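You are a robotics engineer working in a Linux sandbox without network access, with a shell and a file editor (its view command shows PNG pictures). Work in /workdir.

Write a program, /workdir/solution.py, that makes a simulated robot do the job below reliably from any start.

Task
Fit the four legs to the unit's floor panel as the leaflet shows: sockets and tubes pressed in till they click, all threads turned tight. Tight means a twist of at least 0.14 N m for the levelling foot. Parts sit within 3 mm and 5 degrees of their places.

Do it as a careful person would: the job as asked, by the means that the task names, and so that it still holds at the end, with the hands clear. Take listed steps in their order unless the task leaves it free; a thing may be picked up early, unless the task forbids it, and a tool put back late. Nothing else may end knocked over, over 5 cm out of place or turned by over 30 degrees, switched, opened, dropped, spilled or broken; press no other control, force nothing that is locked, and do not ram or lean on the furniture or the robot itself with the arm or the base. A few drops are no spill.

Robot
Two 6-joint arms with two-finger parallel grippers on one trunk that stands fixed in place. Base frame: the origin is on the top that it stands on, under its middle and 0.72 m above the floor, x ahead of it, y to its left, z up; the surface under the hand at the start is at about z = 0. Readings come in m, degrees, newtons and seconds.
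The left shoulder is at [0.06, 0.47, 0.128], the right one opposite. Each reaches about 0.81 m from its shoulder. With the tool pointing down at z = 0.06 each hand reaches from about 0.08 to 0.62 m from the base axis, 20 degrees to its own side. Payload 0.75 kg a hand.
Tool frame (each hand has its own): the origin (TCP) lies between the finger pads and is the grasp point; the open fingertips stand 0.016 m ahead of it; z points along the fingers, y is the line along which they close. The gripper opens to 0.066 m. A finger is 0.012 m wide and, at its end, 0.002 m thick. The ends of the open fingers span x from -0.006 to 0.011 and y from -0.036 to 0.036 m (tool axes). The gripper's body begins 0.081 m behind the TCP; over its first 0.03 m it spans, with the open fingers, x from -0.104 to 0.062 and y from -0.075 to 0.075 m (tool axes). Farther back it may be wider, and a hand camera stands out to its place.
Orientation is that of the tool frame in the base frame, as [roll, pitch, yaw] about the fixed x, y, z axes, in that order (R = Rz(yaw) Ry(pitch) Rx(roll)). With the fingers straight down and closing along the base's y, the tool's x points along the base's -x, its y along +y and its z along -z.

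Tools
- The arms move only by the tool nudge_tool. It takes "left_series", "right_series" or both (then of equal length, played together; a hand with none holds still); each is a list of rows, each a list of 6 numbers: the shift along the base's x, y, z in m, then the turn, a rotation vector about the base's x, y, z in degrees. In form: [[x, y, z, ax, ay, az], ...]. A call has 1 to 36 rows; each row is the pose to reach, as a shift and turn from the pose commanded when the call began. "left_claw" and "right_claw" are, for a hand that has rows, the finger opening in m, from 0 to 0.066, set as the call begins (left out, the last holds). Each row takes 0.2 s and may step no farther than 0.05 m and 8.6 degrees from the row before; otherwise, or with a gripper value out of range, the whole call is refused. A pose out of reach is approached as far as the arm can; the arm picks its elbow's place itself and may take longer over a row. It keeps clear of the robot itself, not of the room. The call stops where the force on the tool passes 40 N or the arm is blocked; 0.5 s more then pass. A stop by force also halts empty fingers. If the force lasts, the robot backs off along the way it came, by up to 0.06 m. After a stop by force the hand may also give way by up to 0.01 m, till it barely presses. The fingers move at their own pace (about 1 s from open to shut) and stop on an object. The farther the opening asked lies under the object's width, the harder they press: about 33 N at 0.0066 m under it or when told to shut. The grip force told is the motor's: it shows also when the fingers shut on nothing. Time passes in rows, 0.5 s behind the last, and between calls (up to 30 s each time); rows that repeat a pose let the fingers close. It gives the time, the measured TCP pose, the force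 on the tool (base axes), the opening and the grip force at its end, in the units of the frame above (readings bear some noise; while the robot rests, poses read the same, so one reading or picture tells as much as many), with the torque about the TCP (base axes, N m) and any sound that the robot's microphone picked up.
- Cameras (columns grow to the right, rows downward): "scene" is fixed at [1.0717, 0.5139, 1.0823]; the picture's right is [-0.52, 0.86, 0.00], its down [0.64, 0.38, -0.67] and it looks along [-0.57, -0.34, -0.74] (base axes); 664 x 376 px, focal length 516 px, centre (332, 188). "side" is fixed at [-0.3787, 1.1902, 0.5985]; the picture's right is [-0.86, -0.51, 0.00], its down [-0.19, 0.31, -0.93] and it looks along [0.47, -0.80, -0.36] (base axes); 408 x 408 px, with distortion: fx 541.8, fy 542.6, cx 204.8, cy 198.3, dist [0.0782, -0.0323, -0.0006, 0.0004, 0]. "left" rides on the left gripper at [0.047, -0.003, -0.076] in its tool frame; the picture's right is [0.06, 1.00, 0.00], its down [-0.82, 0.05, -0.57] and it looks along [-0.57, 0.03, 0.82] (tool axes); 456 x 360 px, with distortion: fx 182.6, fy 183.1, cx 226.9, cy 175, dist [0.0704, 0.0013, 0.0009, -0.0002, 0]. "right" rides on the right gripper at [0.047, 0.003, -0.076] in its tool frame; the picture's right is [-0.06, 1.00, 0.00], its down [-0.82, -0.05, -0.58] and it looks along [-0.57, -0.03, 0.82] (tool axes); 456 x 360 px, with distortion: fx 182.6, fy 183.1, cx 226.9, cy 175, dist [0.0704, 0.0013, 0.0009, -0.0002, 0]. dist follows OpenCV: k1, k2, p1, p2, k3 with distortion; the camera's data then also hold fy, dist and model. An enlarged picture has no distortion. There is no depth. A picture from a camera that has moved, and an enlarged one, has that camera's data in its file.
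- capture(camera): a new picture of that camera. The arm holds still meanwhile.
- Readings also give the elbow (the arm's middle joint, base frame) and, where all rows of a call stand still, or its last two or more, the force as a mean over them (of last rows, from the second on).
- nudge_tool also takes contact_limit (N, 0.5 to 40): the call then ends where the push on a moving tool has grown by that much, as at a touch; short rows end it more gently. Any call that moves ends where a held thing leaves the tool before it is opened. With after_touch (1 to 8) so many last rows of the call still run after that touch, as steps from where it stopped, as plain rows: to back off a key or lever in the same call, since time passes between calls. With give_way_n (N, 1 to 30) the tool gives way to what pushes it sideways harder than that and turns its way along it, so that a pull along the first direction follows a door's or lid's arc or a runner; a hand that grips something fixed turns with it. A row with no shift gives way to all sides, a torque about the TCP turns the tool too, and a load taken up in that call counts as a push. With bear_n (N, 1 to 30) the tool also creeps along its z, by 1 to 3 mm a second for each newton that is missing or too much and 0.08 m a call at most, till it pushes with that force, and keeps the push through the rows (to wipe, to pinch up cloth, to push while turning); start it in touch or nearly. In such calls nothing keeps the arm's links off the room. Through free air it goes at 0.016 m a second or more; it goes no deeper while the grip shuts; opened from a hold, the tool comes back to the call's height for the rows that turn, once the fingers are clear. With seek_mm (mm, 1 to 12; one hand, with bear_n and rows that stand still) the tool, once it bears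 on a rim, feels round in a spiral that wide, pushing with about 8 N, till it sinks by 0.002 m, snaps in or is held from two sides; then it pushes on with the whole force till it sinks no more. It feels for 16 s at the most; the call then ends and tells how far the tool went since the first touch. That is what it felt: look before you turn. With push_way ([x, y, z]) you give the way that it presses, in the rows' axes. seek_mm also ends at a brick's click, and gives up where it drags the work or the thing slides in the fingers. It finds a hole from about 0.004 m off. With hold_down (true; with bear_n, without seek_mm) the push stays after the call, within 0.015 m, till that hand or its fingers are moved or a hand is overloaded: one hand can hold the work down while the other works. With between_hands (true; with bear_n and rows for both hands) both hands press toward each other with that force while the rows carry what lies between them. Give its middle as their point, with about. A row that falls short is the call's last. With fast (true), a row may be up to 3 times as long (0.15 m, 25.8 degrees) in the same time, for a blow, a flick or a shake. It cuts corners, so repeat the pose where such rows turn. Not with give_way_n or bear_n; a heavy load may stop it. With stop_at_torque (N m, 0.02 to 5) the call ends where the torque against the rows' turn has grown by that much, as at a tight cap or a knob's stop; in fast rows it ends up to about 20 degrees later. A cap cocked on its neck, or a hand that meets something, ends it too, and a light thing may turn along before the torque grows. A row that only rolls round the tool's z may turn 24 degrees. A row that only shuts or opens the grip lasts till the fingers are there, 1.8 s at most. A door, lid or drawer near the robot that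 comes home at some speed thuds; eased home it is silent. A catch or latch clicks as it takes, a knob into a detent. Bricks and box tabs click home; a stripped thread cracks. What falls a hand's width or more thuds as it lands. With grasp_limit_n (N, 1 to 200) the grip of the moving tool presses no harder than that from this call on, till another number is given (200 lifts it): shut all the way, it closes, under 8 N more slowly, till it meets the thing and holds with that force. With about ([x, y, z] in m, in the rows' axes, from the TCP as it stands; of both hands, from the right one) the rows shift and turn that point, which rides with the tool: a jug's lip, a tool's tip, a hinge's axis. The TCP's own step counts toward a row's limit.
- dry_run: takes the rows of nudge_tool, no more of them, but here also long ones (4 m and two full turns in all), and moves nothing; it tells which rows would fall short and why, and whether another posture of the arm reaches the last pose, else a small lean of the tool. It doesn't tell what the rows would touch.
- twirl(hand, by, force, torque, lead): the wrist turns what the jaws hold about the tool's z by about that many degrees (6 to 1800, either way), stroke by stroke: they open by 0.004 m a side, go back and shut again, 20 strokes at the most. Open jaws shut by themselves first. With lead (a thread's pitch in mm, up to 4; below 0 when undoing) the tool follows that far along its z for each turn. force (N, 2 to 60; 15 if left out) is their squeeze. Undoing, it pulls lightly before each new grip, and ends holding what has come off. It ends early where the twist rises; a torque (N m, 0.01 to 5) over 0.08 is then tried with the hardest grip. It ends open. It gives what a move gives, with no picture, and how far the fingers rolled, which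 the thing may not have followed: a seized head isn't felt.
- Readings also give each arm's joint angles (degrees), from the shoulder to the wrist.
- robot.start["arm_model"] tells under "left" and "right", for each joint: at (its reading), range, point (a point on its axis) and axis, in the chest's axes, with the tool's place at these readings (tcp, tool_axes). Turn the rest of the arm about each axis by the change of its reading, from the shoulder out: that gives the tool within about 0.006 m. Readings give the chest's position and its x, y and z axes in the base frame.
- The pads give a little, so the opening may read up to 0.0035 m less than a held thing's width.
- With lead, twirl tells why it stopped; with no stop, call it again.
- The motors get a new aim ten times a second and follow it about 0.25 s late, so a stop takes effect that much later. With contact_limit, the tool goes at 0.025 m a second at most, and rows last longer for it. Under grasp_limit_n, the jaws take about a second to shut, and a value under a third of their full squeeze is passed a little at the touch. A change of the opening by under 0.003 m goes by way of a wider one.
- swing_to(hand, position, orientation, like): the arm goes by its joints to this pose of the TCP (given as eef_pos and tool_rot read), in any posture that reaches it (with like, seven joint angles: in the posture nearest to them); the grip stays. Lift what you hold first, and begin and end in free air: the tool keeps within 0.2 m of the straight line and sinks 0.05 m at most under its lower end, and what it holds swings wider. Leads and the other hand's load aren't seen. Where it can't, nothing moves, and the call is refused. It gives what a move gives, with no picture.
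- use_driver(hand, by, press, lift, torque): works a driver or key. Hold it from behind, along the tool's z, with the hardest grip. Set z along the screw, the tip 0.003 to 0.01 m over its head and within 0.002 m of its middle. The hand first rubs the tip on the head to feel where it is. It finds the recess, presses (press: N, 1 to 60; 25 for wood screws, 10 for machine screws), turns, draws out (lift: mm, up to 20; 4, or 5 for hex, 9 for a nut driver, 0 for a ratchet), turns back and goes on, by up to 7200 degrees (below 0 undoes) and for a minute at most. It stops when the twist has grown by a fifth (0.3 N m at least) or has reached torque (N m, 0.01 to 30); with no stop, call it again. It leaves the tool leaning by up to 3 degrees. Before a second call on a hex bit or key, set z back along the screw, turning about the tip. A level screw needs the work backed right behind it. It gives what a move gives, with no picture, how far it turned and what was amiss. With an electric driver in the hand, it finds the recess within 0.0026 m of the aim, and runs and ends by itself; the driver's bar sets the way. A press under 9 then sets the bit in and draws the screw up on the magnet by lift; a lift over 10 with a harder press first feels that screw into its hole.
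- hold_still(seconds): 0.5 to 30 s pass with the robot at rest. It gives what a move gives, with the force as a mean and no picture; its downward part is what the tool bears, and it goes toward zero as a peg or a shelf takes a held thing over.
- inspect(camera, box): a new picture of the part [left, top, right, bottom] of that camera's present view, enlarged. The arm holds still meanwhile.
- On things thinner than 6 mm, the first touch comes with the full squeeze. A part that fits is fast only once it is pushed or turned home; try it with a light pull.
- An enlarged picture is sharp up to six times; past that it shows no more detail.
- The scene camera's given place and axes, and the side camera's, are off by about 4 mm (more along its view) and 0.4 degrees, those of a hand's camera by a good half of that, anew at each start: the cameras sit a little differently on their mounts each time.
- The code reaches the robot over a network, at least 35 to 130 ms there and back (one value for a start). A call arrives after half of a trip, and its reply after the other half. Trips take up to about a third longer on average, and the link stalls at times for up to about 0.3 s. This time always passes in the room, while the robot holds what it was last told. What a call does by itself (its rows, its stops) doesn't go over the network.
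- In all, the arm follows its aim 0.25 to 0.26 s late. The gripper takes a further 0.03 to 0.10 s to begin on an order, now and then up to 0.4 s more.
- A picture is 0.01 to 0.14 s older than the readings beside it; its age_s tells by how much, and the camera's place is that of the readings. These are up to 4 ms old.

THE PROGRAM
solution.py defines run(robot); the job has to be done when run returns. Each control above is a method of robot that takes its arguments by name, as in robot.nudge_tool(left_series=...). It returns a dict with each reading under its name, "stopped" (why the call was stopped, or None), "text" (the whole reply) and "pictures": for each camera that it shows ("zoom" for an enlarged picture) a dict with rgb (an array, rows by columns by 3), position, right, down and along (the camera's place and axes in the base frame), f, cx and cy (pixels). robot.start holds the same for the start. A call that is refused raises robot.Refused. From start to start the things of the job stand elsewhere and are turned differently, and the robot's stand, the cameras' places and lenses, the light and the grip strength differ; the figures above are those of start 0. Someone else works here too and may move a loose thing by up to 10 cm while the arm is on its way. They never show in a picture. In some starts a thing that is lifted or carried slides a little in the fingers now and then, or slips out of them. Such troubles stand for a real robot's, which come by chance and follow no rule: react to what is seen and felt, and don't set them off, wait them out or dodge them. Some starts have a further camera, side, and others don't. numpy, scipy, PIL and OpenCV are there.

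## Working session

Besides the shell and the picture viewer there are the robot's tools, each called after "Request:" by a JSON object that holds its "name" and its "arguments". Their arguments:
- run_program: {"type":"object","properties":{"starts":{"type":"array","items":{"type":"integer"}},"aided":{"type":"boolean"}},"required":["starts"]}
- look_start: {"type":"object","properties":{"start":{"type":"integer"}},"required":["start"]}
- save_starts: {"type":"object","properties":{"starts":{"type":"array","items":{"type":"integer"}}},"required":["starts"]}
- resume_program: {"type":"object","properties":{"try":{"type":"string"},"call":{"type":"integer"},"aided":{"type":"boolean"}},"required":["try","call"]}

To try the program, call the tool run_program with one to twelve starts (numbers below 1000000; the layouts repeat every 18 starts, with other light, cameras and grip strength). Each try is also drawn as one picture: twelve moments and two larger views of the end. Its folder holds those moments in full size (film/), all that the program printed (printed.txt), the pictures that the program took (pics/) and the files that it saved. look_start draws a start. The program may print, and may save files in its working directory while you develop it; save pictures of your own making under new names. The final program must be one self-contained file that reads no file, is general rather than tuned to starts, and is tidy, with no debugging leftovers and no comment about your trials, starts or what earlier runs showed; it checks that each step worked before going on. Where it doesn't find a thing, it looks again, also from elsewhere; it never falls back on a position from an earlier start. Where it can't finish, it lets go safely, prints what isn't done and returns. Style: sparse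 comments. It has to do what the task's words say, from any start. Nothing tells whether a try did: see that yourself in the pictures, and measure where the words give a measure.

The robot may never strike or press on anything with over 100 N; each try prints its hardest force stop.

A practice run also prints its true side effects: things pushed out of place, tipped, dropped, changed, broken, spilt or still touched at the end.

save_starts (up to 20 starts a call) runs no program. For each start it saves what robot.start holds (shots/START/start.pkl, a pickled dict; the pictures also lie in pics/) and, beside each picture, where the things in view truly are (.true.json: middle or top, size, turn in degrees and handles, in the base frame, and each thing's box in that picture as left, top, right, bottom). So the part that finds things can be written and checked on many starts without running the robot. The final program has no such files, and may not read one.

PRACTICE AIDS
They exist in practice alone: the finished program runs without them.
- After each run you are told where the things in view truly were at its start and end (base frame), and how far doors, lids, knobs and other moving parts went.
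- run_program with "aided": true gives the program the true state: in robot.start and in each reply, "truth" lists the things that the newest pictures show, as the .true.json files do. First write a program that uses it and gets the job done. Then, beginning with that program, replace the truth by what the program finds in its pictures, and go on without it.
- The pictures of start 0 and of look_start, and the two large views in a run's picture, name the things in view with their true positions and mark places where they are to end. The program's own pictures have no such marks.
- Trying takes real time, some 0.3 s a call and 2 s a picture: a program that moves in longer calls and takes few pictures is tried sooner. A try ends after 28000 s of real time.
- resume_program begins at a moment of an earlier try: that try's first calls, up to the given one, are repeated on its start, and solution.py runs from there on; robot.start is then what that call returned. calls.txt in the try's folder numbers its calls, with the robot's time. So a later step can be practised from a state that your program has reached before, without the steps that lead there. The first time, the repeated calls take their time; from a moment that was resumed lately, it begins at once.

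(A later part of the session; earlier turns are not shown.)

View /tmp/m0.png

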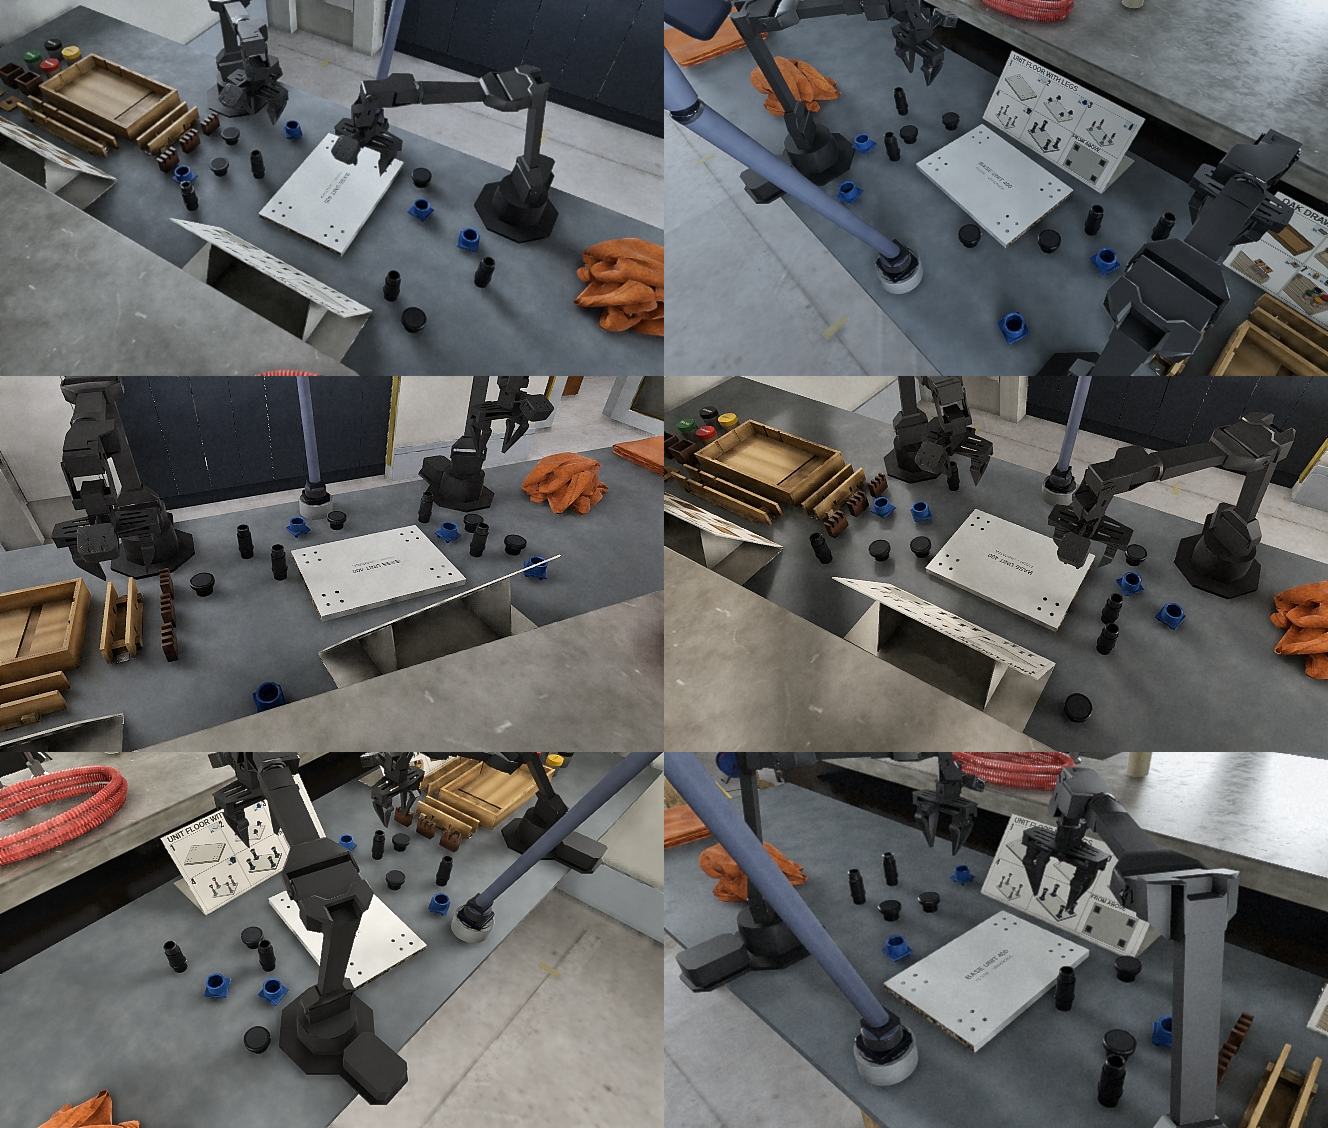

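View /tmp/m1.png

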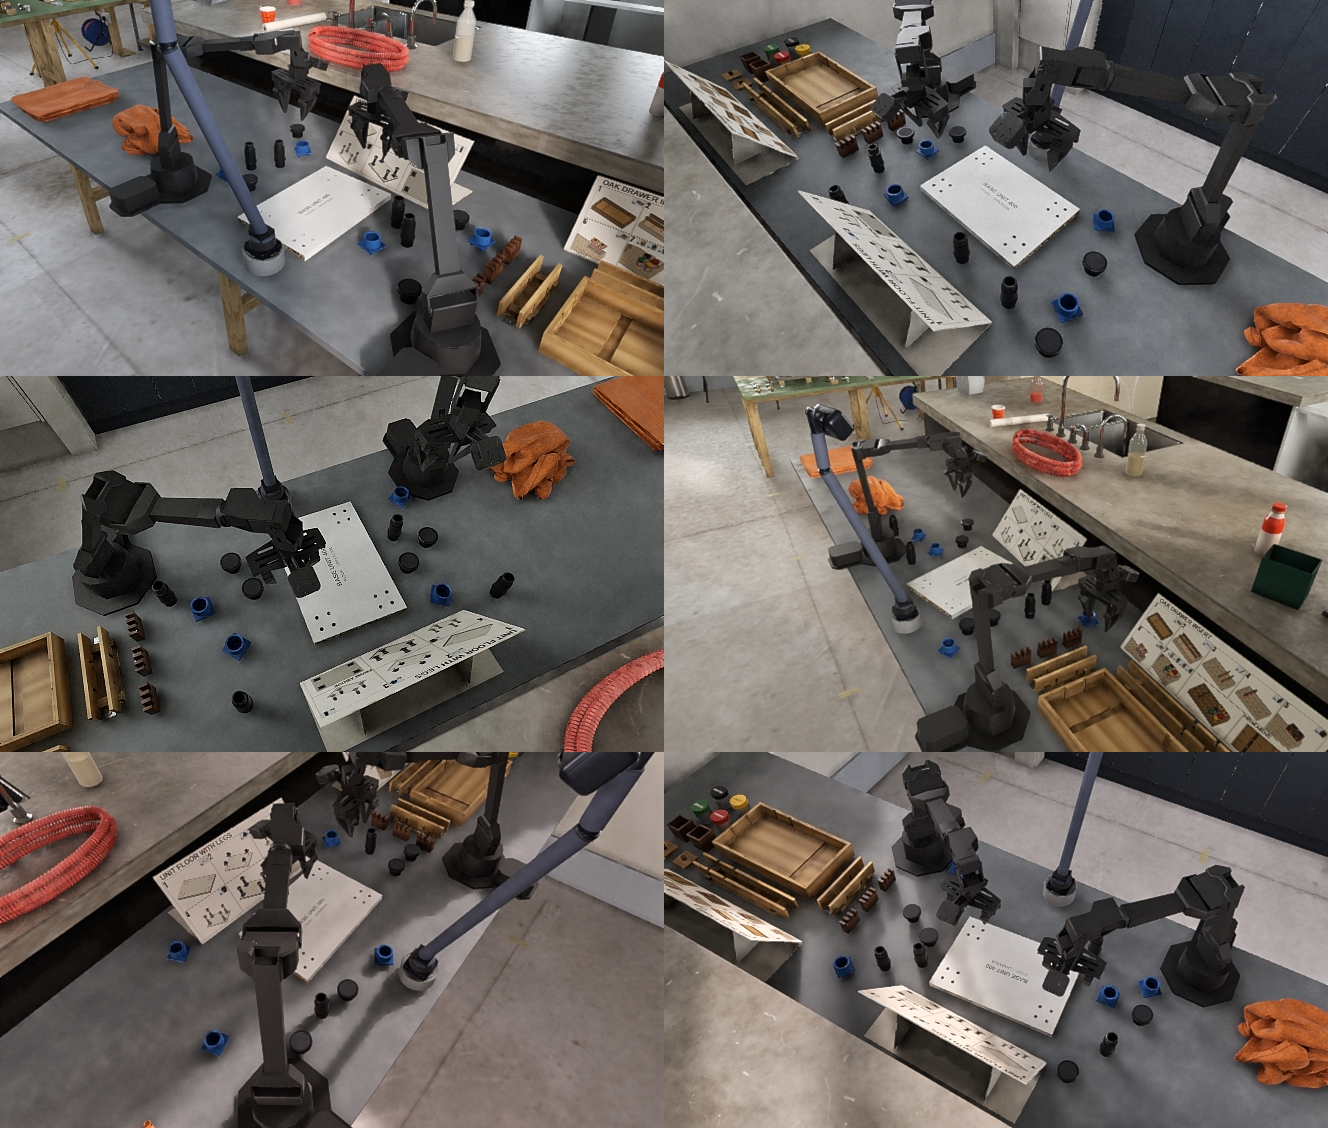

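View /tmp/m2.png

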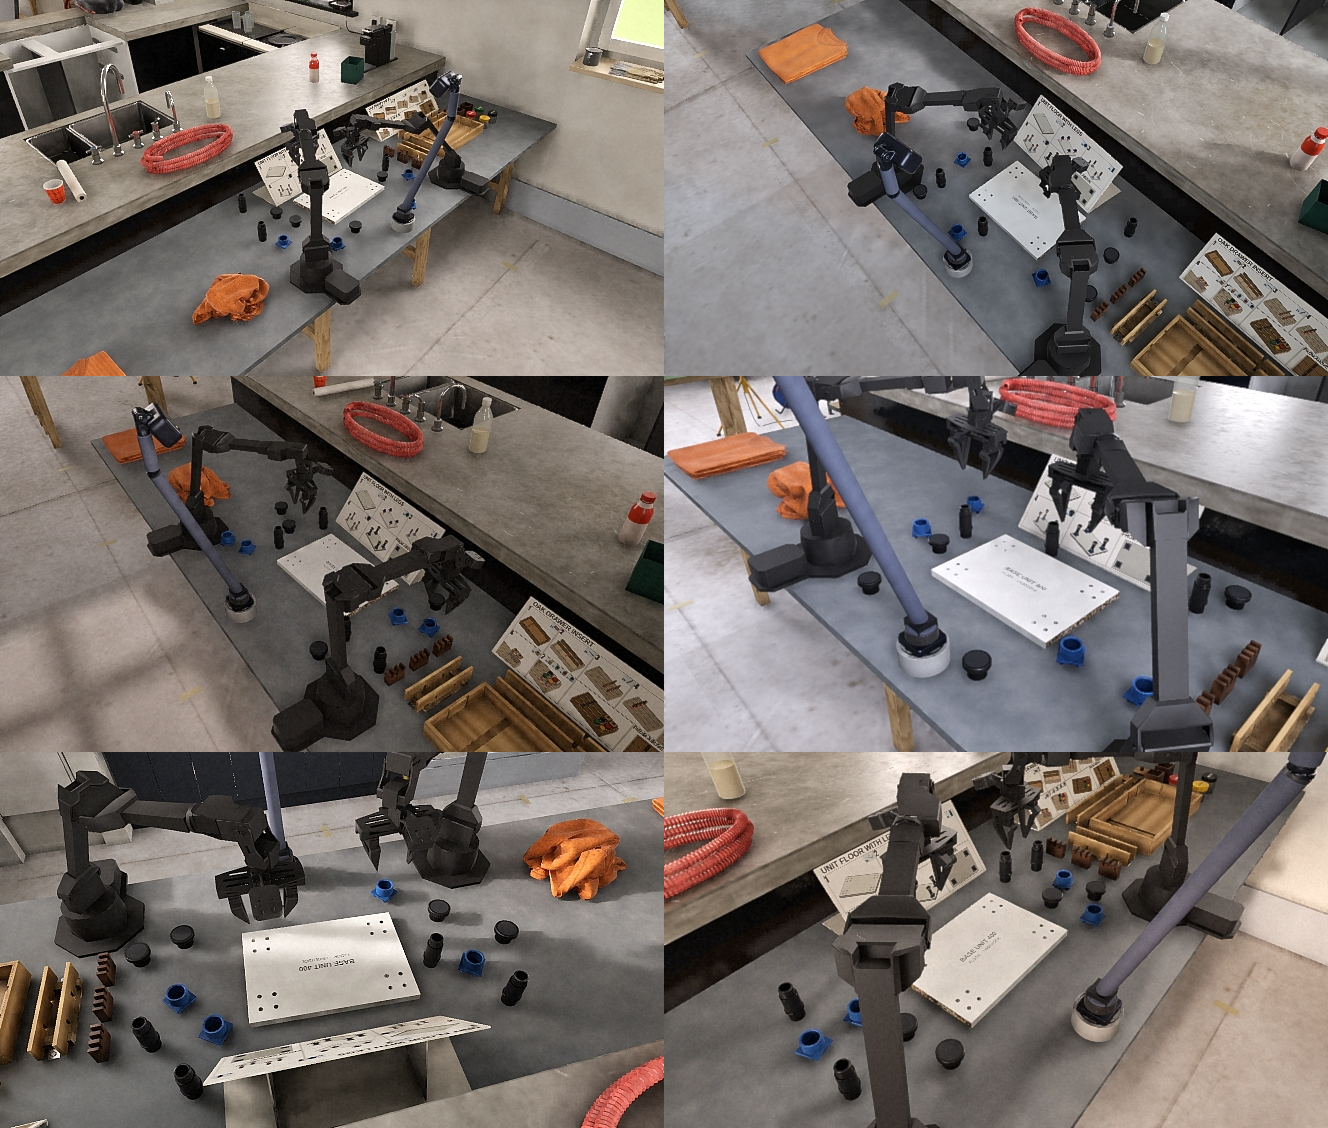

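```bash
cd /workdir; cat > /tmp/a.py <<'E'
import pickle, json, glob, numpy as np
for i in range(18):
    s=pickle.load(open(f'shots/{i}/start.pkl','rb'))
    print(i,s['left_eef_pos'],s['left_tool_rot'],s['right_eef_pos'],s['right_tool_rot'],s['chest position'],s['arm_model']['left']['point'][1],s['arm_model']['right']['point'][1],[(c,p['rgb'].shape[:2],p['f']) for c,p in s['pictures'].items()], s['pictures']['scene']['position'], s['pictures']['side']['position'])
E
python3 /tmp/a.py
```

```text
0 [0.3203, 0.1495, 0.2334] [179.0, -0.8, 179.9] [0.3196, -0.1487, 0.2498] [-179.2, -0.8, -179.6] [0.0002, -0.0001, 0.1281] [0.06, 0.47, 0.0] [0.06, -0.47, 0.0] [('scene', (376, 664), 516.5), ('right', (360, 456), 182.6), ('left', (360, 456), 182.6), ('side', (408, 408), 541.8)] [1.0717 0.5139 1.0823] [-0.3787  1.1902  0.5985]
1 [0.3201, 0.2697, 0.254] [179.3, -0.9, 179.9] [0.3952, -0.4701, 0.246] [-179.9, -1.1, -179.7] [-0.0, 0.0, 0.1281] [0.06, 0.47, 0.0] [0.06, -0.47, 0.0] [('scene', (376, 664), 407.0), ('right', (360, 456), 182.6), ('left', (360, 456), 182.6), ('side', (408, 408), 550.6)] [-0.1845 -0.4779  0.8553] [-1.1247 -1.4371  1.0713]
2 [0.3083, 0.342, 0.2734] [179.4, -0.9, 179.9] [0.3949, -0.4695, 0.2022] [180.0, -1.1, 180.0] [-0.0001, 0.0, 0.1279] [0.06, 0.47, 0.0] [0.06, -0.47, 0.0] [('scene', (376, 664), 406.6), ('right', (360, 456), 182.6), ('left', (360, 456), 182.6), ('side', (408, 408), 344.3)] [ 1.0316 -0.3063  0.6538] [-0.4056  0.597   0.5699]
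3 [0.3778, 0.1774, 0.2108] [179.1, -1.0, 179.7] [0.3294, -0.1262, 0.2577] [-179.2, -0.8, -179.6] [0.0001, -0.0001, 0.128] [0.06, 0.47, 0.0] [0.06, -0.47, 0.0] [('scene', (376, 664), 415.4), ('right', (360, 456), 182.6), ('left', (360, 456), 182.6), ('side', (408, 408), 451.0)] [0.9343 0.2669 0.85  ] [-0.2033 -1.1961  0.6321]
4 [0.3251, 0.3834, 0.3352] [179.7, -0.9, -179.9] [0.2871, 0.0042, 0.2104] [-178.8, -0.6, -179.5] [-0.0001, 0.0, 0.1278] [0.06, 0.47, 0.0] [0.06, -0.47, 0.0] [('scene', (376, 664), 412.6), ('right', (360, 456), 182.6), ('left', (360, 456), 182.6), ('side', (408, 408), 550.6)] [-0.2391  0.7567  0.8321] [-0.0301  1.439   0.5953]
5 [0.3631, 0.2064, 0.2124] [179.2, -1.0, 179.8] [0.3381, -0.097, 0.2111] [-178.8, -0.7, -179.5] [0.0001, -0.0002, 0.128] [0.06, 0.47, 0.0] [0.06, -0.47, 0.0] [('scene', (376, 664), 475.6), ('right', (360, 456), 182.6), ('left', (360, 456), 182.6), ('side', (408, 408), 550.6)] [-0.2982 -0.4935  0.6433] [-0.5676  1.4257  0.6953]
6 [0.3, 0.1875, 0.2459] [179.1, -0.7, 179.9] [0.3435, -0.0703, 0.2106] [-179.0, -0.8, -179.4] [-0.0, -0.0001, 0.1281] [0.06, 0.47, 0.0] [0.06, -0.47, 0.0] [('scene', (376, 664), 516.5), ('right', (360, 456), 182.6), ('left', (360, 456), 182.6), ('side', (408, 408), 426.3)] [-0.6037 -0.7725  0.832 ] [0.6096 0.8895 0.4826]
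7 [0.3008, 0.1874, 0.279] [179.1, -0.7, 179.9] [0.3344, -0.1099, 0.2118] [-179.1, -0.7, -179.4] [-0.0002, 0.0, 0.1281] [0.06, 0.47, 0.0] [0.06, -0.47, 0.0] [('scene', (376, 664), 380.8), ('right', (360, 456), 182.6), ('left', (360, 456), 182.6), ('side', (408, 408), 328.7)] [0.7689 0.5166 0.7849] [-0.3198  0.6101  0.5154]
8 [0.2979, 0.2943, 0.3402] [179.5, -0.9, -180.0] [0.3463, -0.0638, 0.2105] [-178.9, -0.8, -179.6] [-0.0001, -0.0, 0.128] [0.06, 0.47, 0.0] [0.06, -0.47, 0.0] [('scene', (376, 664), 401.0), ('right', (360, 456), 182.6), ('left', (360, 456), 182.6), ('side', (408, 408), 491.4)] [ 0.7426 -0.1388  0.9517] [0.0405 0.9494 0.3981]
9 [0.3636, 0.3506, 0.2539] [179.6, -1.0, -180.0] [0.3947, -0.4691, 0.2019] [180.0, -1.1, 179.8] [-0.0002, 0.0001, 0.1279] [0.06, 0.47, 0.0] [0.06, -0.47, 0.0] [('scene', (376, 664), 516.5), ('right', (360, 456), 182.6), ('left', (360, 456), 182.6), ('side', (408, 408), 360.1)] [-0.3631 -1.2912  1.1061] [0.7212 0.9313 0.3669]
10 [0.3429, 0.0817, 0.2105] [178.9, -0.6, 179.7] [0.321, -0.1479, 0.242] [-179.1, -0.8, -179.7] [-0.0002, -0.0001, 0.128] [0.06, 0.47, 0.0] [0.06, -0.47, 0.0] [('scene', (376, 664), 400.3), ('right', (360, 456), 182.6), ('left', (360, 456), 182.6), ('side', (408, 408), 550.6)] [-0.155   0.5682  0.9472] [ 0.2139 -1.251   0.6047]
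11 [0.3755, 0.1815, 0.2112] [179.2, -0.9, 179.8] [0.3358, -0.1027, 0.2105] [-178.9, -0.8, -179.5] [-0.0, -0.0, 0.1279] [0.06, 0.47, 0.0] [0.06, -0.47, 0.0] [('scene', (376, 664), 516.5), ('right', (360, 456), 182.6), ('left', (360, 456), 182.6), ('side', (408, 408), 498.3)] [0.9848 0.34   1.2704] [-0.1677 -1.2197  0.4902]
12 [0.3067, 0.2858, 0.3294] [179.3, -0.9, -180.0] [0.2861, -0.0061, 0.2094] [-178.8, -0.7, -179.3] [0.0, 0.0001, 0.1279] [0.06, 0.47, 0.0] [0.06, -0.47, 0.0] [('scene', (376, 664), 516.5), ('right', (360, 456), 182.6), ('left', (360, 456), 182.6), ('side', (408, 408), 550.6)] [-0.9832  1.4979  1.3808] [-0.6055  0.9629  0.6869]
13 [0.3154, 0.161, 0.2776] [179.2, -0.8, 179.9] [0.3295, -0.1242, 0.212] [-179.0, -0.8, -179.6] [-0.0, -0.0001, 0.1281] [0.06, 0.47, 0.0] [0.06, -0.47, 0.0] [('scene', (376, 664), 516.5), ('right', (360, 456), 182.6), ('left', (360, 456), 182.6), ('side', (408, 408), 302.8)] [-0.4499 -0.7295  1.5905] [-0.3659 -0.6699  0.5467]
14 [0.3245, 0.1397, 0.2115] [179.1, -0.8, 179.8] [0.3947, -0.4695, 0.2056] [-179.9, -1.0, -179.6] [0.0001, 0.0, 0.1279] [0.06, 0.47, 0.0] [0.06, -0.47, 0.0] [('scene', (376, 664), 516.5), ('right', (360, 456), 182.6), ('left', (360, 456), 182.6), ('side', (408, 408), 323.1)] [-0.4179 -1.1281  1.2044] [ 1.0931 -0.3971  0.5321]
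15 [0.3017, 0.1848, 0.2561] [179.1, -0.8, 179.8] [0.3419, -0.0799, 0.2099] [-178.9, -0.8, -179.4] [-0.0001, -0.0001, 0.128] [0.06, 0.47, 0.0] [0.06, -0.47, 0.0] [('scene', (376, 664), 515.9), ('right', (360, 456), 182.6), ('left', (360, 456), 182.6), ('side', (408, 408), 304.1)] [-0.4145 -0.6333  0.6905] [ 0.3436 -0.9966  0.3363]
16 [0.2976, 0.191, 0.2521] [179.1, -0.8, 179.7] [0.3418, -0.0801, 0.2108] [-179.0, -0.8, -179.5] [0.0, 0.0001, 0.1278] [0.06, 0.47, 0.0] [0.06, -0.47, 0.0] [('scene', (376, 664), 439.1), ('right', (360, 456), 182.6), ('left', (360, 456), 182.6), ('side', (408, 408), 478.5)] [ 0.9306 -0.0974  0.8039] [-0.4782 -0.8893  0.6611]
17 [0.328, 0.1317, 0.2611] [179.0, -0.8, 179.7] [0.3643, -0.2027, 0.2113] [-179.1, -1.0, -179.7] [0.0001, -0.0002, 0.1279] [0.06, 0.47, 0.0] [0.06, -0.47, 0.0] [('scene', (376, 664), 467.3), ('right', (360, 456), 182.6), ('left', (360, 456), 182.6), ('side', (408, 408), 363.7)] [-0.2107  0.5999  0.7773] [ 0.1896 -0.8978  0.4026]
```

```bash
cd /workdir; cat > solution.py <<'E'
import numpy as np, time
from PIL import Image
def run(robot):
    s=robot.start
    print(s.get('truth'))
    print([a for a in dir(robot) if not a.startswith('_')])
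    def z(cam,box,name):
        t=time.time()
        r=robot.inspect(camera=cam,box=box)
        p=r['pictures']['zoom']
        print(name,time.time()-t,r['time'] if 'time' in r else None,{k:(v if k!='rgb' else v.shape) for k,v in p.items()}, list(r.keys()), list(r['pictures']))
        Image.fromarray(p['rgb']).save(name+'.png')
        return r
    r=z('scene',[310,40,490,200],'leaf')
    print(r['text'])
    z('scene',[320,50,410,130],'leaf1')
    z('scene',[380,80,480,160],'leaf2')
    z('scene',[315,95,410,170],'leaf3')
    z('scene',[380,125,460,195],'leaf4')
    z('scene',[325,300,375,350],'sock')
    z('scene',[410,195,455,240],'tube')
    z('scene',[362,220,407,262],'foot')
    z('scene',[315,205,370,250],'holes')
E
```

```text
(no output)
```

Request:
{"name": "run_program", "arguments": {"starts": [1], "aided": true}}

```text
start 1: the program ran to its end; ended at 2 s after 9 calls; force stops 0; side effects: none; picture: runs/002_start1/film.png
truly, at the start (base frame, m): unit floor panel middle [0.353, 0.048, 0.009], turned -93.0 degrees; leg socket middle [0.049, 0.281, 0.02], turned 16.0 degrees; leg tube middle [0.363, 0.46, 0.045], turned 91.0 degrees; levelling foot middle [0.426, 0.298, 0.018], turned 110.0 degrees; leg socket middle [0.346, -0.324, 0.02], turned -109.0 degrees; leg tube middle [0.403, -0.245, 0.045], turned 160.0 degrees; levelling foot middle [0.293, -0.198, 0.018], turned 133.0 degrees; leg socket middle [0.182, 0.408, 0.02], turned 11.0 degrees; leg tube middle [0.219, 0.313, 0.045], turned -36.0 degrees; levelling foot middle [0.298, 0.342, 0.018], turned 167.0 degrees; leg socket middle [0.082, -0.275, 0.02], turned -109.0 degrees; leg tube middle [0.5, -0.378, 0.045], turned -49.0 degrees; levelling foot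 middle [0.172, -0.05, 0.018], turned -177.0 degrees; spoon rest middle [0.419, -0.438, 0.025], turned 0.0 degrees; spoon rest middle [0.327, -0.438, 0.025], turned 0.0 degrees; cross divider middle [0.315, -0.51, 0.027], turned 0.0 degrees
truly, at the end (base frame, m): unit floor panel middle [0.353, 0.048, 0.009], turned -93.0 degrees; leg socket middle [0.049, 0.281, 0.02], turned 16.0 degrees; leg tube middle [0.363, 0.46, 0.045], turned 91.0 degrees; levelling foot middle [0.426, 0.298, 0.018], turned 110.0 degrees; leg socket middle [0.346, -0.324, 0.02], turned -109.0 degrees; leg tube middle [0.403, -0.245, 0.045], turned 160.0 degrees; levelling foot middle [0.293, -0.198, 0.018], turned 133.0 degrees; leg socket middle [0.182, 0.408, 0.02], turned 11.0 degrees; leg tube middle [0.219, 0.313, 0.045], turned -36.0 degrees; levelling foot middle [0.298, 0.342, 0.018], turned 167.0 degrees; leg socket middle [0.082, -0.275, 0.02], turned -109.0 degrees; leg tube middle [0.5, -0.378, 0.045], turned -49.0 degrees; levelling foot middle [0.172, -0.05, 0.018], turned -177.0 degrees; spoon rest middle [0.419, -0.438, 0.025], turned 0.0 degrees; spoon rest middle [0.327, -0.438, 0.025], turned 0.0 degrees; cross divider middle [0.315, -0.51, 0.027], turned 0.0 degrees
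12.7, 'cx': -128.6, 'cy': 507.6, 'age_s': 0.109, 'rgb': (376, 664, 3)} ['stopped', 'text', '4.70 times; it has an f, cx and cy of its own', 'truth', 'pictures'] ['zoom']
leaf3 0.810023307800293 None {'position': array([-0.1845, -0.4779,  0.8553]), 'right': array([ 0.6893, -0.7244,  0.    ]), 'down': array([-0.5518, -0.5251, -0.6479]), 'along': array([ 0.4694,  0.4466, -0.7617]), 'f': 2040.2, 'cx': 179.1, 'cy': 466.2, 'age_s': 0.122, 'rgb': (376, 664, 3)} ['stopped', 'text', '5.01 times; it has an f, cx and cy of its own', 'truth', 'pictures'] ['zoom']
leaf4 0.836432933807373 None {'position': array([-0.1845, -0.4779,  0.8553]), 'right': array([ 0.6893, -0.7244,  0.    ]), 'down': array([-0.5518, -0.5251, -0.6479]), 'along': array([ 0.4694,  0.4466, -0.7617]), 'f': 2186.0, 'cx': -140.7, 'cy': 338.4, 'age_s': 0.111, 'rgb': (376, 664, 3)} ['stopped', 'text', '5.37 times; it has an f, cx and cy of its own', 'truth', 'pictures'] ['zoom']
sock 1.263498067855835 None {'position': array([-0.1845, -0.4779,  0.8553]), 'right': array([ 0.6893, -0.7244,  0.    ]), 'down': array([-0.5518, -0.5251, -0.6479]), 'along': array([ 0.4694,  0.4466, -0.7617]), 'f': 3060.4, 'cx': 196.6, 'cy': -842.2, 'age_s': 0.104, 'rgb': (376, 664, 3)} ['stopped', 'text', '7.52 times; it has an f, cx and cy of its own', 'truth', 'pictures'] ['zoom']
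tube 0.81099534034729 None {'position': array([-0.1845, -0.4779,  0.8553]), 'right': array([ 0.6893, -0.7244,  0.    ]), 'down': array([-0.5518, -0.5251, -0.6479]), 'along': array([ 0.4694,  0.4466, -0.7617]), 'f': 3400.4, 'cx': -507.7, 'cy': -58.5, 'age_s': 0.104, 'rgb': (376, 664, 3)} ['stopped', 'text', '8.35 times; it has an f, cx and cy of its own', 'truth', 'pictures'] ['zoom']
foot 0.891829252243042 None {'position': array([-0.1845, -0.4779,  0.8553]), 'right': array([ 0.6893, -0.7244,  0.    ]), 'down': array([-0.5518, -0.5251, -0.6479]), 'along': array([ 0.4694,  0.4466, -0.7617]), 'f': 3643.3, 'cx': -138.0, 'cy': -286.5, 'age_s': 0.114, 'rgb': (376, 664, 3)} ['stopped', 'text', '8.95 times; it has an f, cx and cy of its own', 'truth', 'pictures'] ['zoom']
holes 0.945258378982544 None {'position': array([-0.1845, -0.4779,  0.8553]), 'right': array([ 0.6893, -0.7244,  0.    ]), 'down': array([-0.5518, -0.5251, -0.6479]), 'along': array([ 0.4694,  0.4466, -0.7617]), 'f': 3400.4, 'cx': 244.3, 'cy': -142.0, 'age_s': 0.123, 'rgb': (376, 664, 3)} ['stopped', 'text', '8.35 times; it has an f, cx and cy of its own', 'truth', 'pictures'] ['zoom']
```

```bash
cd /workdir; ls -R runs/002_start1; head -c 5000 runs/002_start1/printed.txt; cat runs/002_start1/calls.txt
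cat > /workdir/mont.py <<'E'
import sys
from PIL import Image
def mont(out,files,cols=2,scale=1.0):
    ims=[Image.open(f).convert('RGB') if isinstance(f,str) else Image.fromarray(f) for f in files]
    ims=[i.resize((int(i.width*scale),int(i.height*scale)),Image.LANCZOS) if scale!=1 else i for i in ims]
    W=max(i.width for i in ims);H=max(i.height for i in ims)
    im=Image.new('RGB',(W*cols,H*((len(ims)+cols-1)//cols)))
    for j,p in enumerate(ims): im.paste(p,((j%cols)*W,(j//cols)*H))
    im.save(out)
if __name__=='__main__':
    mont(sys.argv[1],sys.argv[4:],int(sys.argv[2]),float(sys.argv[3]))
E
d=$(dirname $(find runs/002_start1 -name leaf.png)); python3 mont.py /tmp/m.png 2 1 $d/leaf1.png $d/leaf2.png $d/leaf3.png $d/leaf4.png $d/sock.png $d/tube.png $d/foot.png $d/holes.png
```

```text
runs/002_start1:
calls.txt
film
film.png
foot.png
holes.png
leaf.png
leaf1.png
leaf2.png
leaf3.png
leaf4.png
pics
printed.txt
sock.png
solution.py
tube.png

runs/002_start1/film:
00_0s.png
01_0s.png
02_0s.png
03_0s.png
04_0s.png
05_0s.png
06_2s.png
07_2s.png
08_2s.png
09_2s.png
10_2s.png
11_2s.png

runs/002_start1/pics:
000_left.json
000_left.png
000_right.json
000_right.png
000_scene.json
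000_scene.png
000_side.json
000_side.png
001_zoom.json
001_zoom.png
002_zoom.json
002_zoom.png
003_zoom.json
003_zoom.png
004_zoom.json
004_zoom.png
005_zoom.json
005_zoom.png
006_zoom.json
006_zoom.png
007_zoom.json
007_zoom.png
008_zoom.json
008_zoom.png
009_zoom.json
009_zoom.png
[{'name': 'unit floor panel', 'centre': [0.353, 0.048, 0.009], 'size': [0.364, 0.25, 0.018], 'yaw': -93.0, 'tilt': 0, 'foot_top_z': [0.0, 0.018]}, {'name': 'leg socket', 'centre': [0.049, 0.281, 0.02], 'size': [0.052, 0.052, 0.04], 'yaw': 16.0, 'tilt': 0, 'foot_top_z': [0.0, 0.04]}, {'name': 'leg tube', 'centre': [0.363, 0.46, 0.045], 'size': [0.039, 0.039, 0.09], 'yaw': 91.0, 'tilt': 0, 'foot_top_z': [0.0, 0.09]}, {'name': 'levelling foot', 'centre': [0.426, 0.298, 0.018], 'size': [0.055, 0.055, 0.036], 'yaw': 110.0, 'tilt': 0, 'foot_top_z': [0.0, 0.036]}, {'name': 'leg socket', 'centre': [0.346, -0.324, 0.02], 'size': [0.052, 0.052, 0.04], 'yaw': -109.0, 'tilt': 0, 'foot_top_z': [0.0, 0.04]}, {'name': 'leg tube', 'centre': [0.403, -0.245, 0.045], 'size': [0.039, 0.039, 0.09], 'yaw': 160.0, 'tilt': 0, 'foot_top_z': [0.0, 0.09]}, {'name': 'levelling foot', 'centre': [0.293, -0.198, 0.018], 'size': [0.055, 0.055, 0.036], 'yaw': 133.0, 'tilt': 0, 'foot_top_z': [0.0, 0.036]}, {'name': 'leg socket', 'centre': [0.182, 0.408, 0.02], 'size': [0.052, 0.052, 0.04], 'yaw': 11.0, 'tilt': 0, 'foot_top_z': [0.0, 0.04]}, {'name': 'leg tube', 'centre': [0.219, 0.313, 0.045], 'size': [0.039, 0.039, 0.09], 'yaw': -36.0, 'tilt': 0, 'foot_top_z': [0.0, 0.09]}, {'name': 'levelling foot', 'centre': [0.298, 0.342, 0.018], 'size': [0.055, 0.055, 0.036], 'yaw': 167.0, 'tilt': 0, 'foot_top_z': [0.0, 0.036]}, {'name': 'leg socket', 'centre': [0.082, -0.275, 0.02], 'size': [0.052, 0.052, 0.04], 'yaw': -109.0, 'tilt': 0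, 'foot_top_z': [0.0, 0.04]}, {'name': 'leg tube', 'centre': [0.5, -0.378, 0.045], 'size': [0.039, 0.039, 0.09], 'yaw': -49.0, 'tilt': 0, 'foot_top_z': [0.0, 0.09]}, {'name': 'levelling foot', 'centre': [0.172, -0.05, 0.018], 'size': [0.055, 0.055, 0.036], 'yaw': -177.0, 'tilt': 0, 'foot_top_z': [0.0, 0.036]}, {'name': 'spoon rest', 'centre': [0.419, -0.438, 0.025], 'size': [0.059, 0.02, 0.05], 'yaw': 0.0, 'tilt': 0, 'foot_top_z': [0.0, 0.05]}, {'name': 'spoon rest', 'centre': [0.327, -0.438, 0.025], 'size': [0.059, 0.02, 0.05], 'yaw': 0.0, 'tilt': 0, 'foot_top_z': [0.0, 0.05]}, {'name': 'cross divider', 'centre': [0.315, -0.51, 0.027], 'size': [0.205, 0.008, 0.044], 'yaw': 0.0, 'tilt': 0, 'foot_top_z': [0.005, 0.049]}]
['Refused', 'start']
leaf 1.37203049659729 None {'position': array([-0.1845, -0.4779,  0.8553]), 'right': array([ 0.6893, -0.7244,  0.    ]), 'down': array([-0.5518, -0.5251, -0.6479]), 'along': array([ 0.4694,  0.4466, -0.7617]), 'f': 956.4, 'cx': 172.2, 'cy': 347.8, 'age_s': 0.093, 'rgb': (376, 664, 3)} ['stopped', 'text', '2.35 times; it has an f, cx and cy of its own', 'truth', 'pictures'] ['zoom']
2.35 times; it has an f, cx and cy of its own
leaf1 1.3467864990234375 None {'position': array([-0.1845, -0.4779,  0.8553]), 'right': array([ 0.6893, -0.7244,  0.    ]), 'down': array([-0.5518, -0.5251, -0.6479]), 'along': array([ 0.4694,  0.4466, -0.7617]), 'f': 1912.7, 'cx': 176.9, 'cy': 648.6, 'age_s': 0.116, 'rgb': (376, 664, 3)} ['stopped', 'text', '4.70 times; it has an f, cx and cy of its own', 'truth', 'pictures'] ['zoom']
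leaf2 0.9305019378662109 None {'position': array([-0.1845, -0.4779,  0.8553]), 'right': array([ 0.6893, -0.7244,  0.    ]), 'down': array([-0.5518, -0.5251, -0.6479]), 'along': array([ 0.4694,  0.4466, -0.7617]), 'f': 1912.7, 'cx': -128.6, 'cy': 507.6, 'age_s': 0.109, 'rgb': (376, 664, 3)} ['stopped', 'text', '4.70 times; it has an f, cx and cy of its own', 'truth', 'pictures'] ['zoom']
leaf3 0.810023307800293 None {'position': array([-0.1845, -0.4779,  0.8553]), 'right': array([ 0.6893, -0.7244,  0.    ]), 'down': array([-0.5518, -0.5251, -0.6479]), 'along': array([ 0.4694,  0.4466, -0.7617]), 'f': 2040.2, 'cx': 179.1, 'cy': 466.2, 'age_s': 0.122, 'rgb': (376, 664, 3)} ['stopped', 'text', '5.01 times; it has an f, cx and cy of its own', 'truth', 'pictures'] ['zoom']
leaf4 0.836432933807373 None {'position': array([-0.1845, -0.4779,  0.8553]), 'right': array([ 0.6893, -0.7244,  0.    ]), 'down': array([-0.5518, -0.5251, -0.6479]), 'along': array([ 0.4694,  0.4466, -0.7617]), 'f': 2186.0, 'cx': -140.7, 'cy': 338.4, 'age_s': 0.111, 'rgb': (376, 664, 3)} ['stopped', 'text', '5.37 times; it has an f, cx and cy of its own', 'truth', 'pictures'] ['zoom']
sock 1.263498067855835 None {'position': array([-0.1845, -0.4779,  0.8553]), 'right': array([ 0.6893, -0.7244,  0.    ]), 'down': array([-0.5518, -0.5251, -0.6479]), 'along': array([ 0.4694,  0.4466, -0.7617]), 'f': 3060.4, 'cx': 196.6, 'cy': -842.2, 'age_s': 0.104, 'rgb': (376, 664, 3)} ['stopped', 'text', '7.52 times; it has an f, cx and cy of its own', 'truth', 'pictures'] ['zoom']
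tube 0.81099534034729 None {'position': array([-0.1845, -0.4779,  0.8553]), 'right': array([ 0.6893, -0.7244,  0.    ]), 'down': array([-0.5518, -0.5251, -0.6479]), 'along': array([ 0.4694,  0.4466, -0.7617]), 'f': 3400.4, 'cx': -507.7, 'cy': -58.5, 'age_s': 0.104, 'rgb': (376, 664, 3)} ['stopped', 'text', '8.35 times; it has an f, cx and cy of its own', 1 0.1 s inspect
2 0.4 s inspect
3 0.6 s inspect
4 0.9 s inspect
5 1.2 s inspect
6 1.5 s inspect
7 1.8 s inspect
8 2.1 s inspect
9 2.4 s inspect
```

View /tmp/m.png

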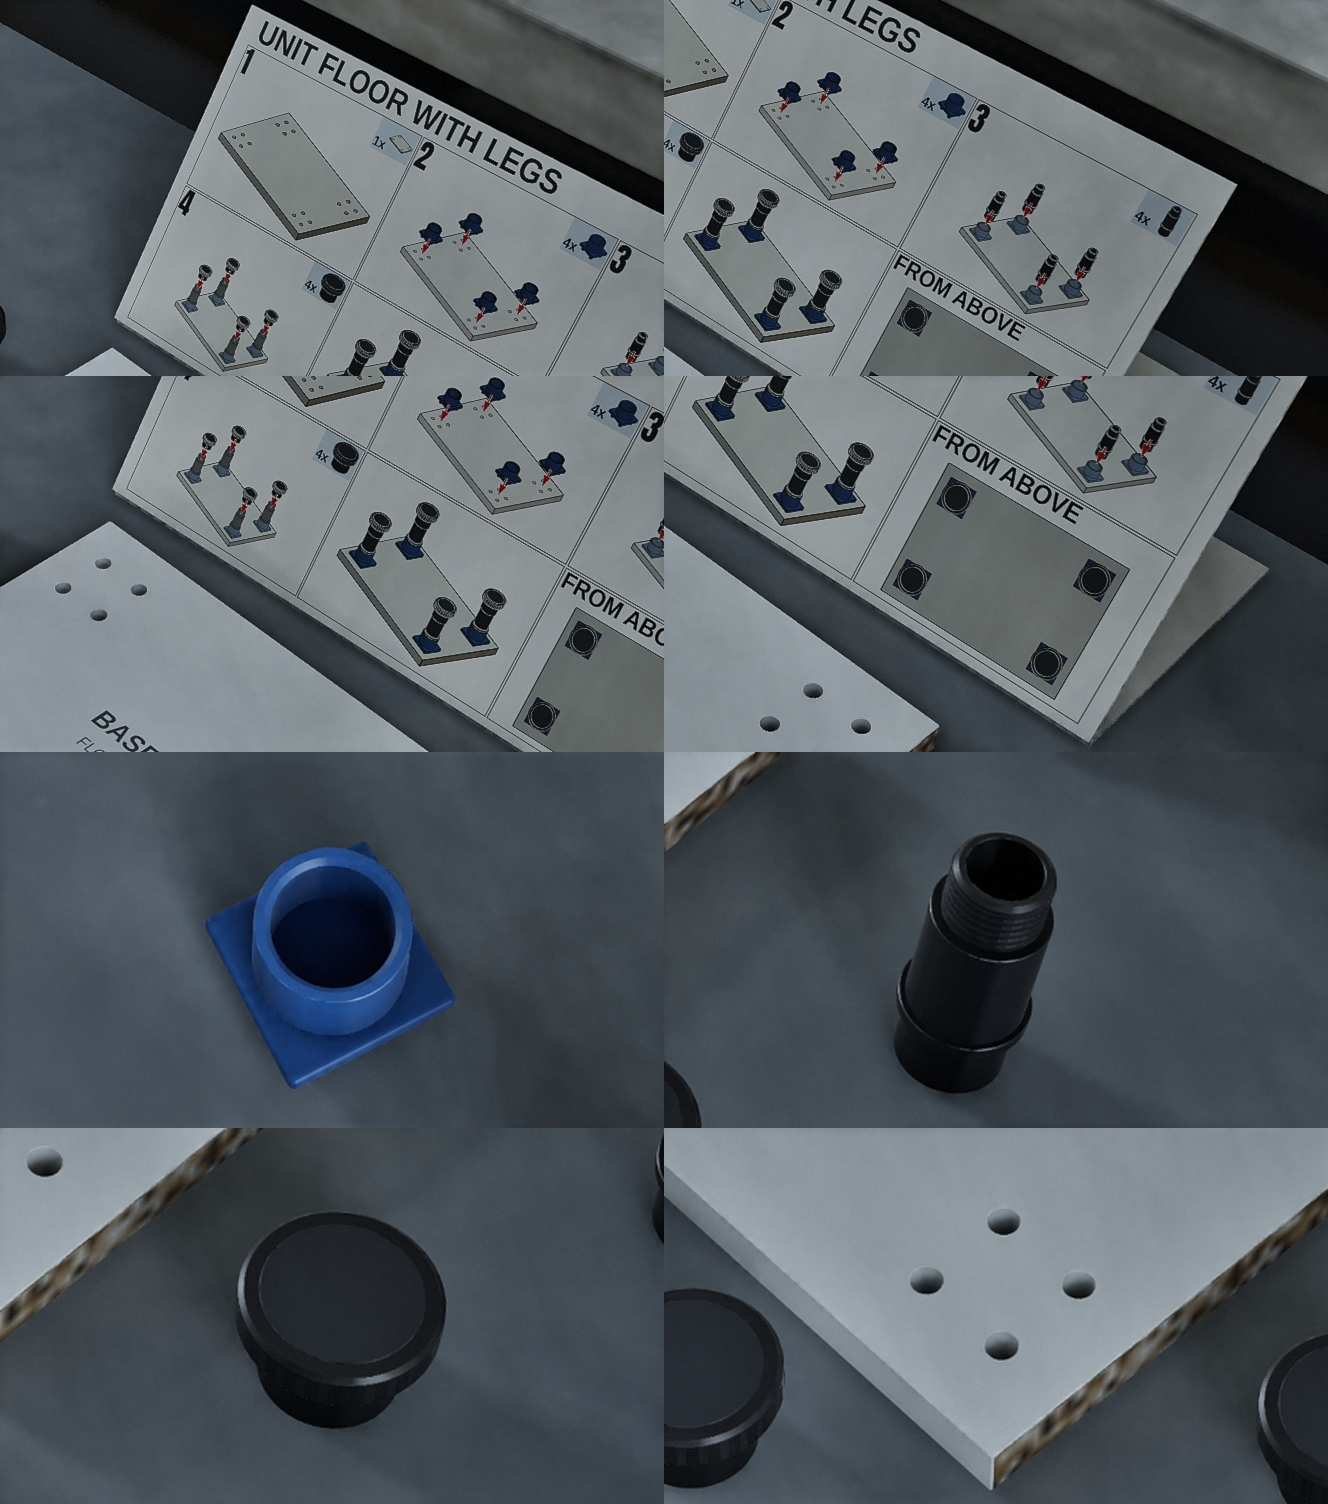

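```bash
cd /workdir; mkdir -p dev; cat > dev/logwrap.py <<'E'

import pickle as _pk, time as _tm
class Logged:
    def __init__(s, robot):
        s._r=robot; s.start=robot.start; s.Refused=robot.Refused; s.log=[]; s.n=0
        s.log.append(('start',{},s._strip(robot.start)))
    def _strip(s,r):
        d={k:v for k,v in r.items() if k!='pictures'}
        d['pictures']={c:{a:b for a,b in p.items() if a!='rgb'} for c,p in r.get('pictures',{}).items()}
        return d
    def __getattr__(s,name):
        f=getattr(s._r,name)
        def g(**kw):
            t=_tm.time()
            s.n+=1
            try:
                r=f(**kw)
            except s.Refused as e:
                s.log.append((name,kw,{'refused':str(e),'pictures':{}}))
                raise
            d=s._strip(r); d['wall']=_tm.time()-t
            for p in r.get('pictures',{}).values(): p['n']=s.n
            s.log.append((name,kw,d))
            return r
        return g
    def save(s):
        _pk.dump(s.log,open('log.pkl','wb'))
E
cat > dev/e1.py <<'E'
import numpy as np, os
from scipy.spatial.transform import Rotation as Rot
def proj(p,X):
    d=np.asarray(X)-p['position']
    z=d@p['along']
    return np.array([p['cx']+p['f']*(d@p['right'])/z,p['cy']+p.get('fy',p['f'])*(d@p['down'])/z])
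def zoom(robot,cam,X,k=6):
    p=robot.start['pictures'][cam]; u=proj(p,X); h,w=p['rgb'].shape[:2]
    try:
        return robot.inspect(camera=cam,box=[float(v) for v in (u[0]-w/k/2,u[1]-h/k/2,u[0]+w/k/2,u[1]+h/k/2)])
    except robot.Refused as e: print('refused',e)
def main(robot):
    print(os.getcwd())
    T=robot.start['truth']
    pan=T[0]; c=np.array(pan['centre']); R=Rot.from_euler('z',pan['yaw'],degrees=True)
    zoom(robot,'scene',c,3)
    for sx in(-1,1):
        for sy in(-1,1): zoom(robot,'scene',c+R.apply([sx*.13,sy*.08,0]))
    for t in T[1:13]:
        zoom(robot,'side',t['centre'])
    cmd={h:[np.array(robot.start[h+'_eef_pos'])+[0,0,0.008],Rot.from_euler('xyz',[180,0,180],degrees=True)] for h in('left','right')}
    def go(h,p,rv):
        R=Rot.from_rotvec([rv[0],rv[1],0],degrees=True)*Rot.from_euler('xyz',[180,0,180+rv[2]],degrees=True)
        d=np.array(p)-cmd[h][0]; w=(R*cmd[h][1].inv()).as_rotvec(degrees=True)
        n=int(max(np.linalg.norm(d)/0.03,np.linalg.norm(w)/8,1))+1
        rows=[list(np.r_[d,w]*(i+1)/n) for i in range(n)]
        r=robot.nudge_tool(**{h+'_series':rows})
        cmd[h]=[np.array(p),R]
        print(robot.n,h,p,rv,r[h+'_eef_pos'],r[h+'_tool_rot'],r[h+'_wrist_force'],r['stopped'],list(r['pictures']),round(robot.log[-1][2]['wall'],2))
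        r=robot.capture(camera=h)
        return r
    rng=np.random.default_rng(0)
    go('right',[0.3,-0.4,0.3],[0,0,0])
    for h in ('left','right'):
        for i in range(24):
            yaw=rng.uniform(-60,60)+(-50 if h=='left' else 50)
            z=rng.uniform(0.13,0.28)
            dirv=np.array([np.cos(np.radians(yaw)),np.sin(np.radians(yaw))])
            xy=c[:2]-dirv*rng.uniform(0.05,0.25)+rng.uniform(-.08,.08,2)
            xy[0]=np.clip(xy[0],0.15,0.4)
            r=go(h,[round(xy[0],3),round(xy[1],3),round(z,3)],[round(rng.uniform(-8,8)),round(rng.uniform(-8,8)),round(yaw)])
        go(h,[0.3,0.4 if h=='left' else -.4,0.3],[0,0,0])
    print(r['text'])
    print(robot.log[-2][2]['text'])
def run(robot):
    robot=Logged(robot)
    try: main(robot)
    finally: robot.save()
E
cat dev/logwrap.py dev/e1.py > solution.py
```

```text
(no output)
```

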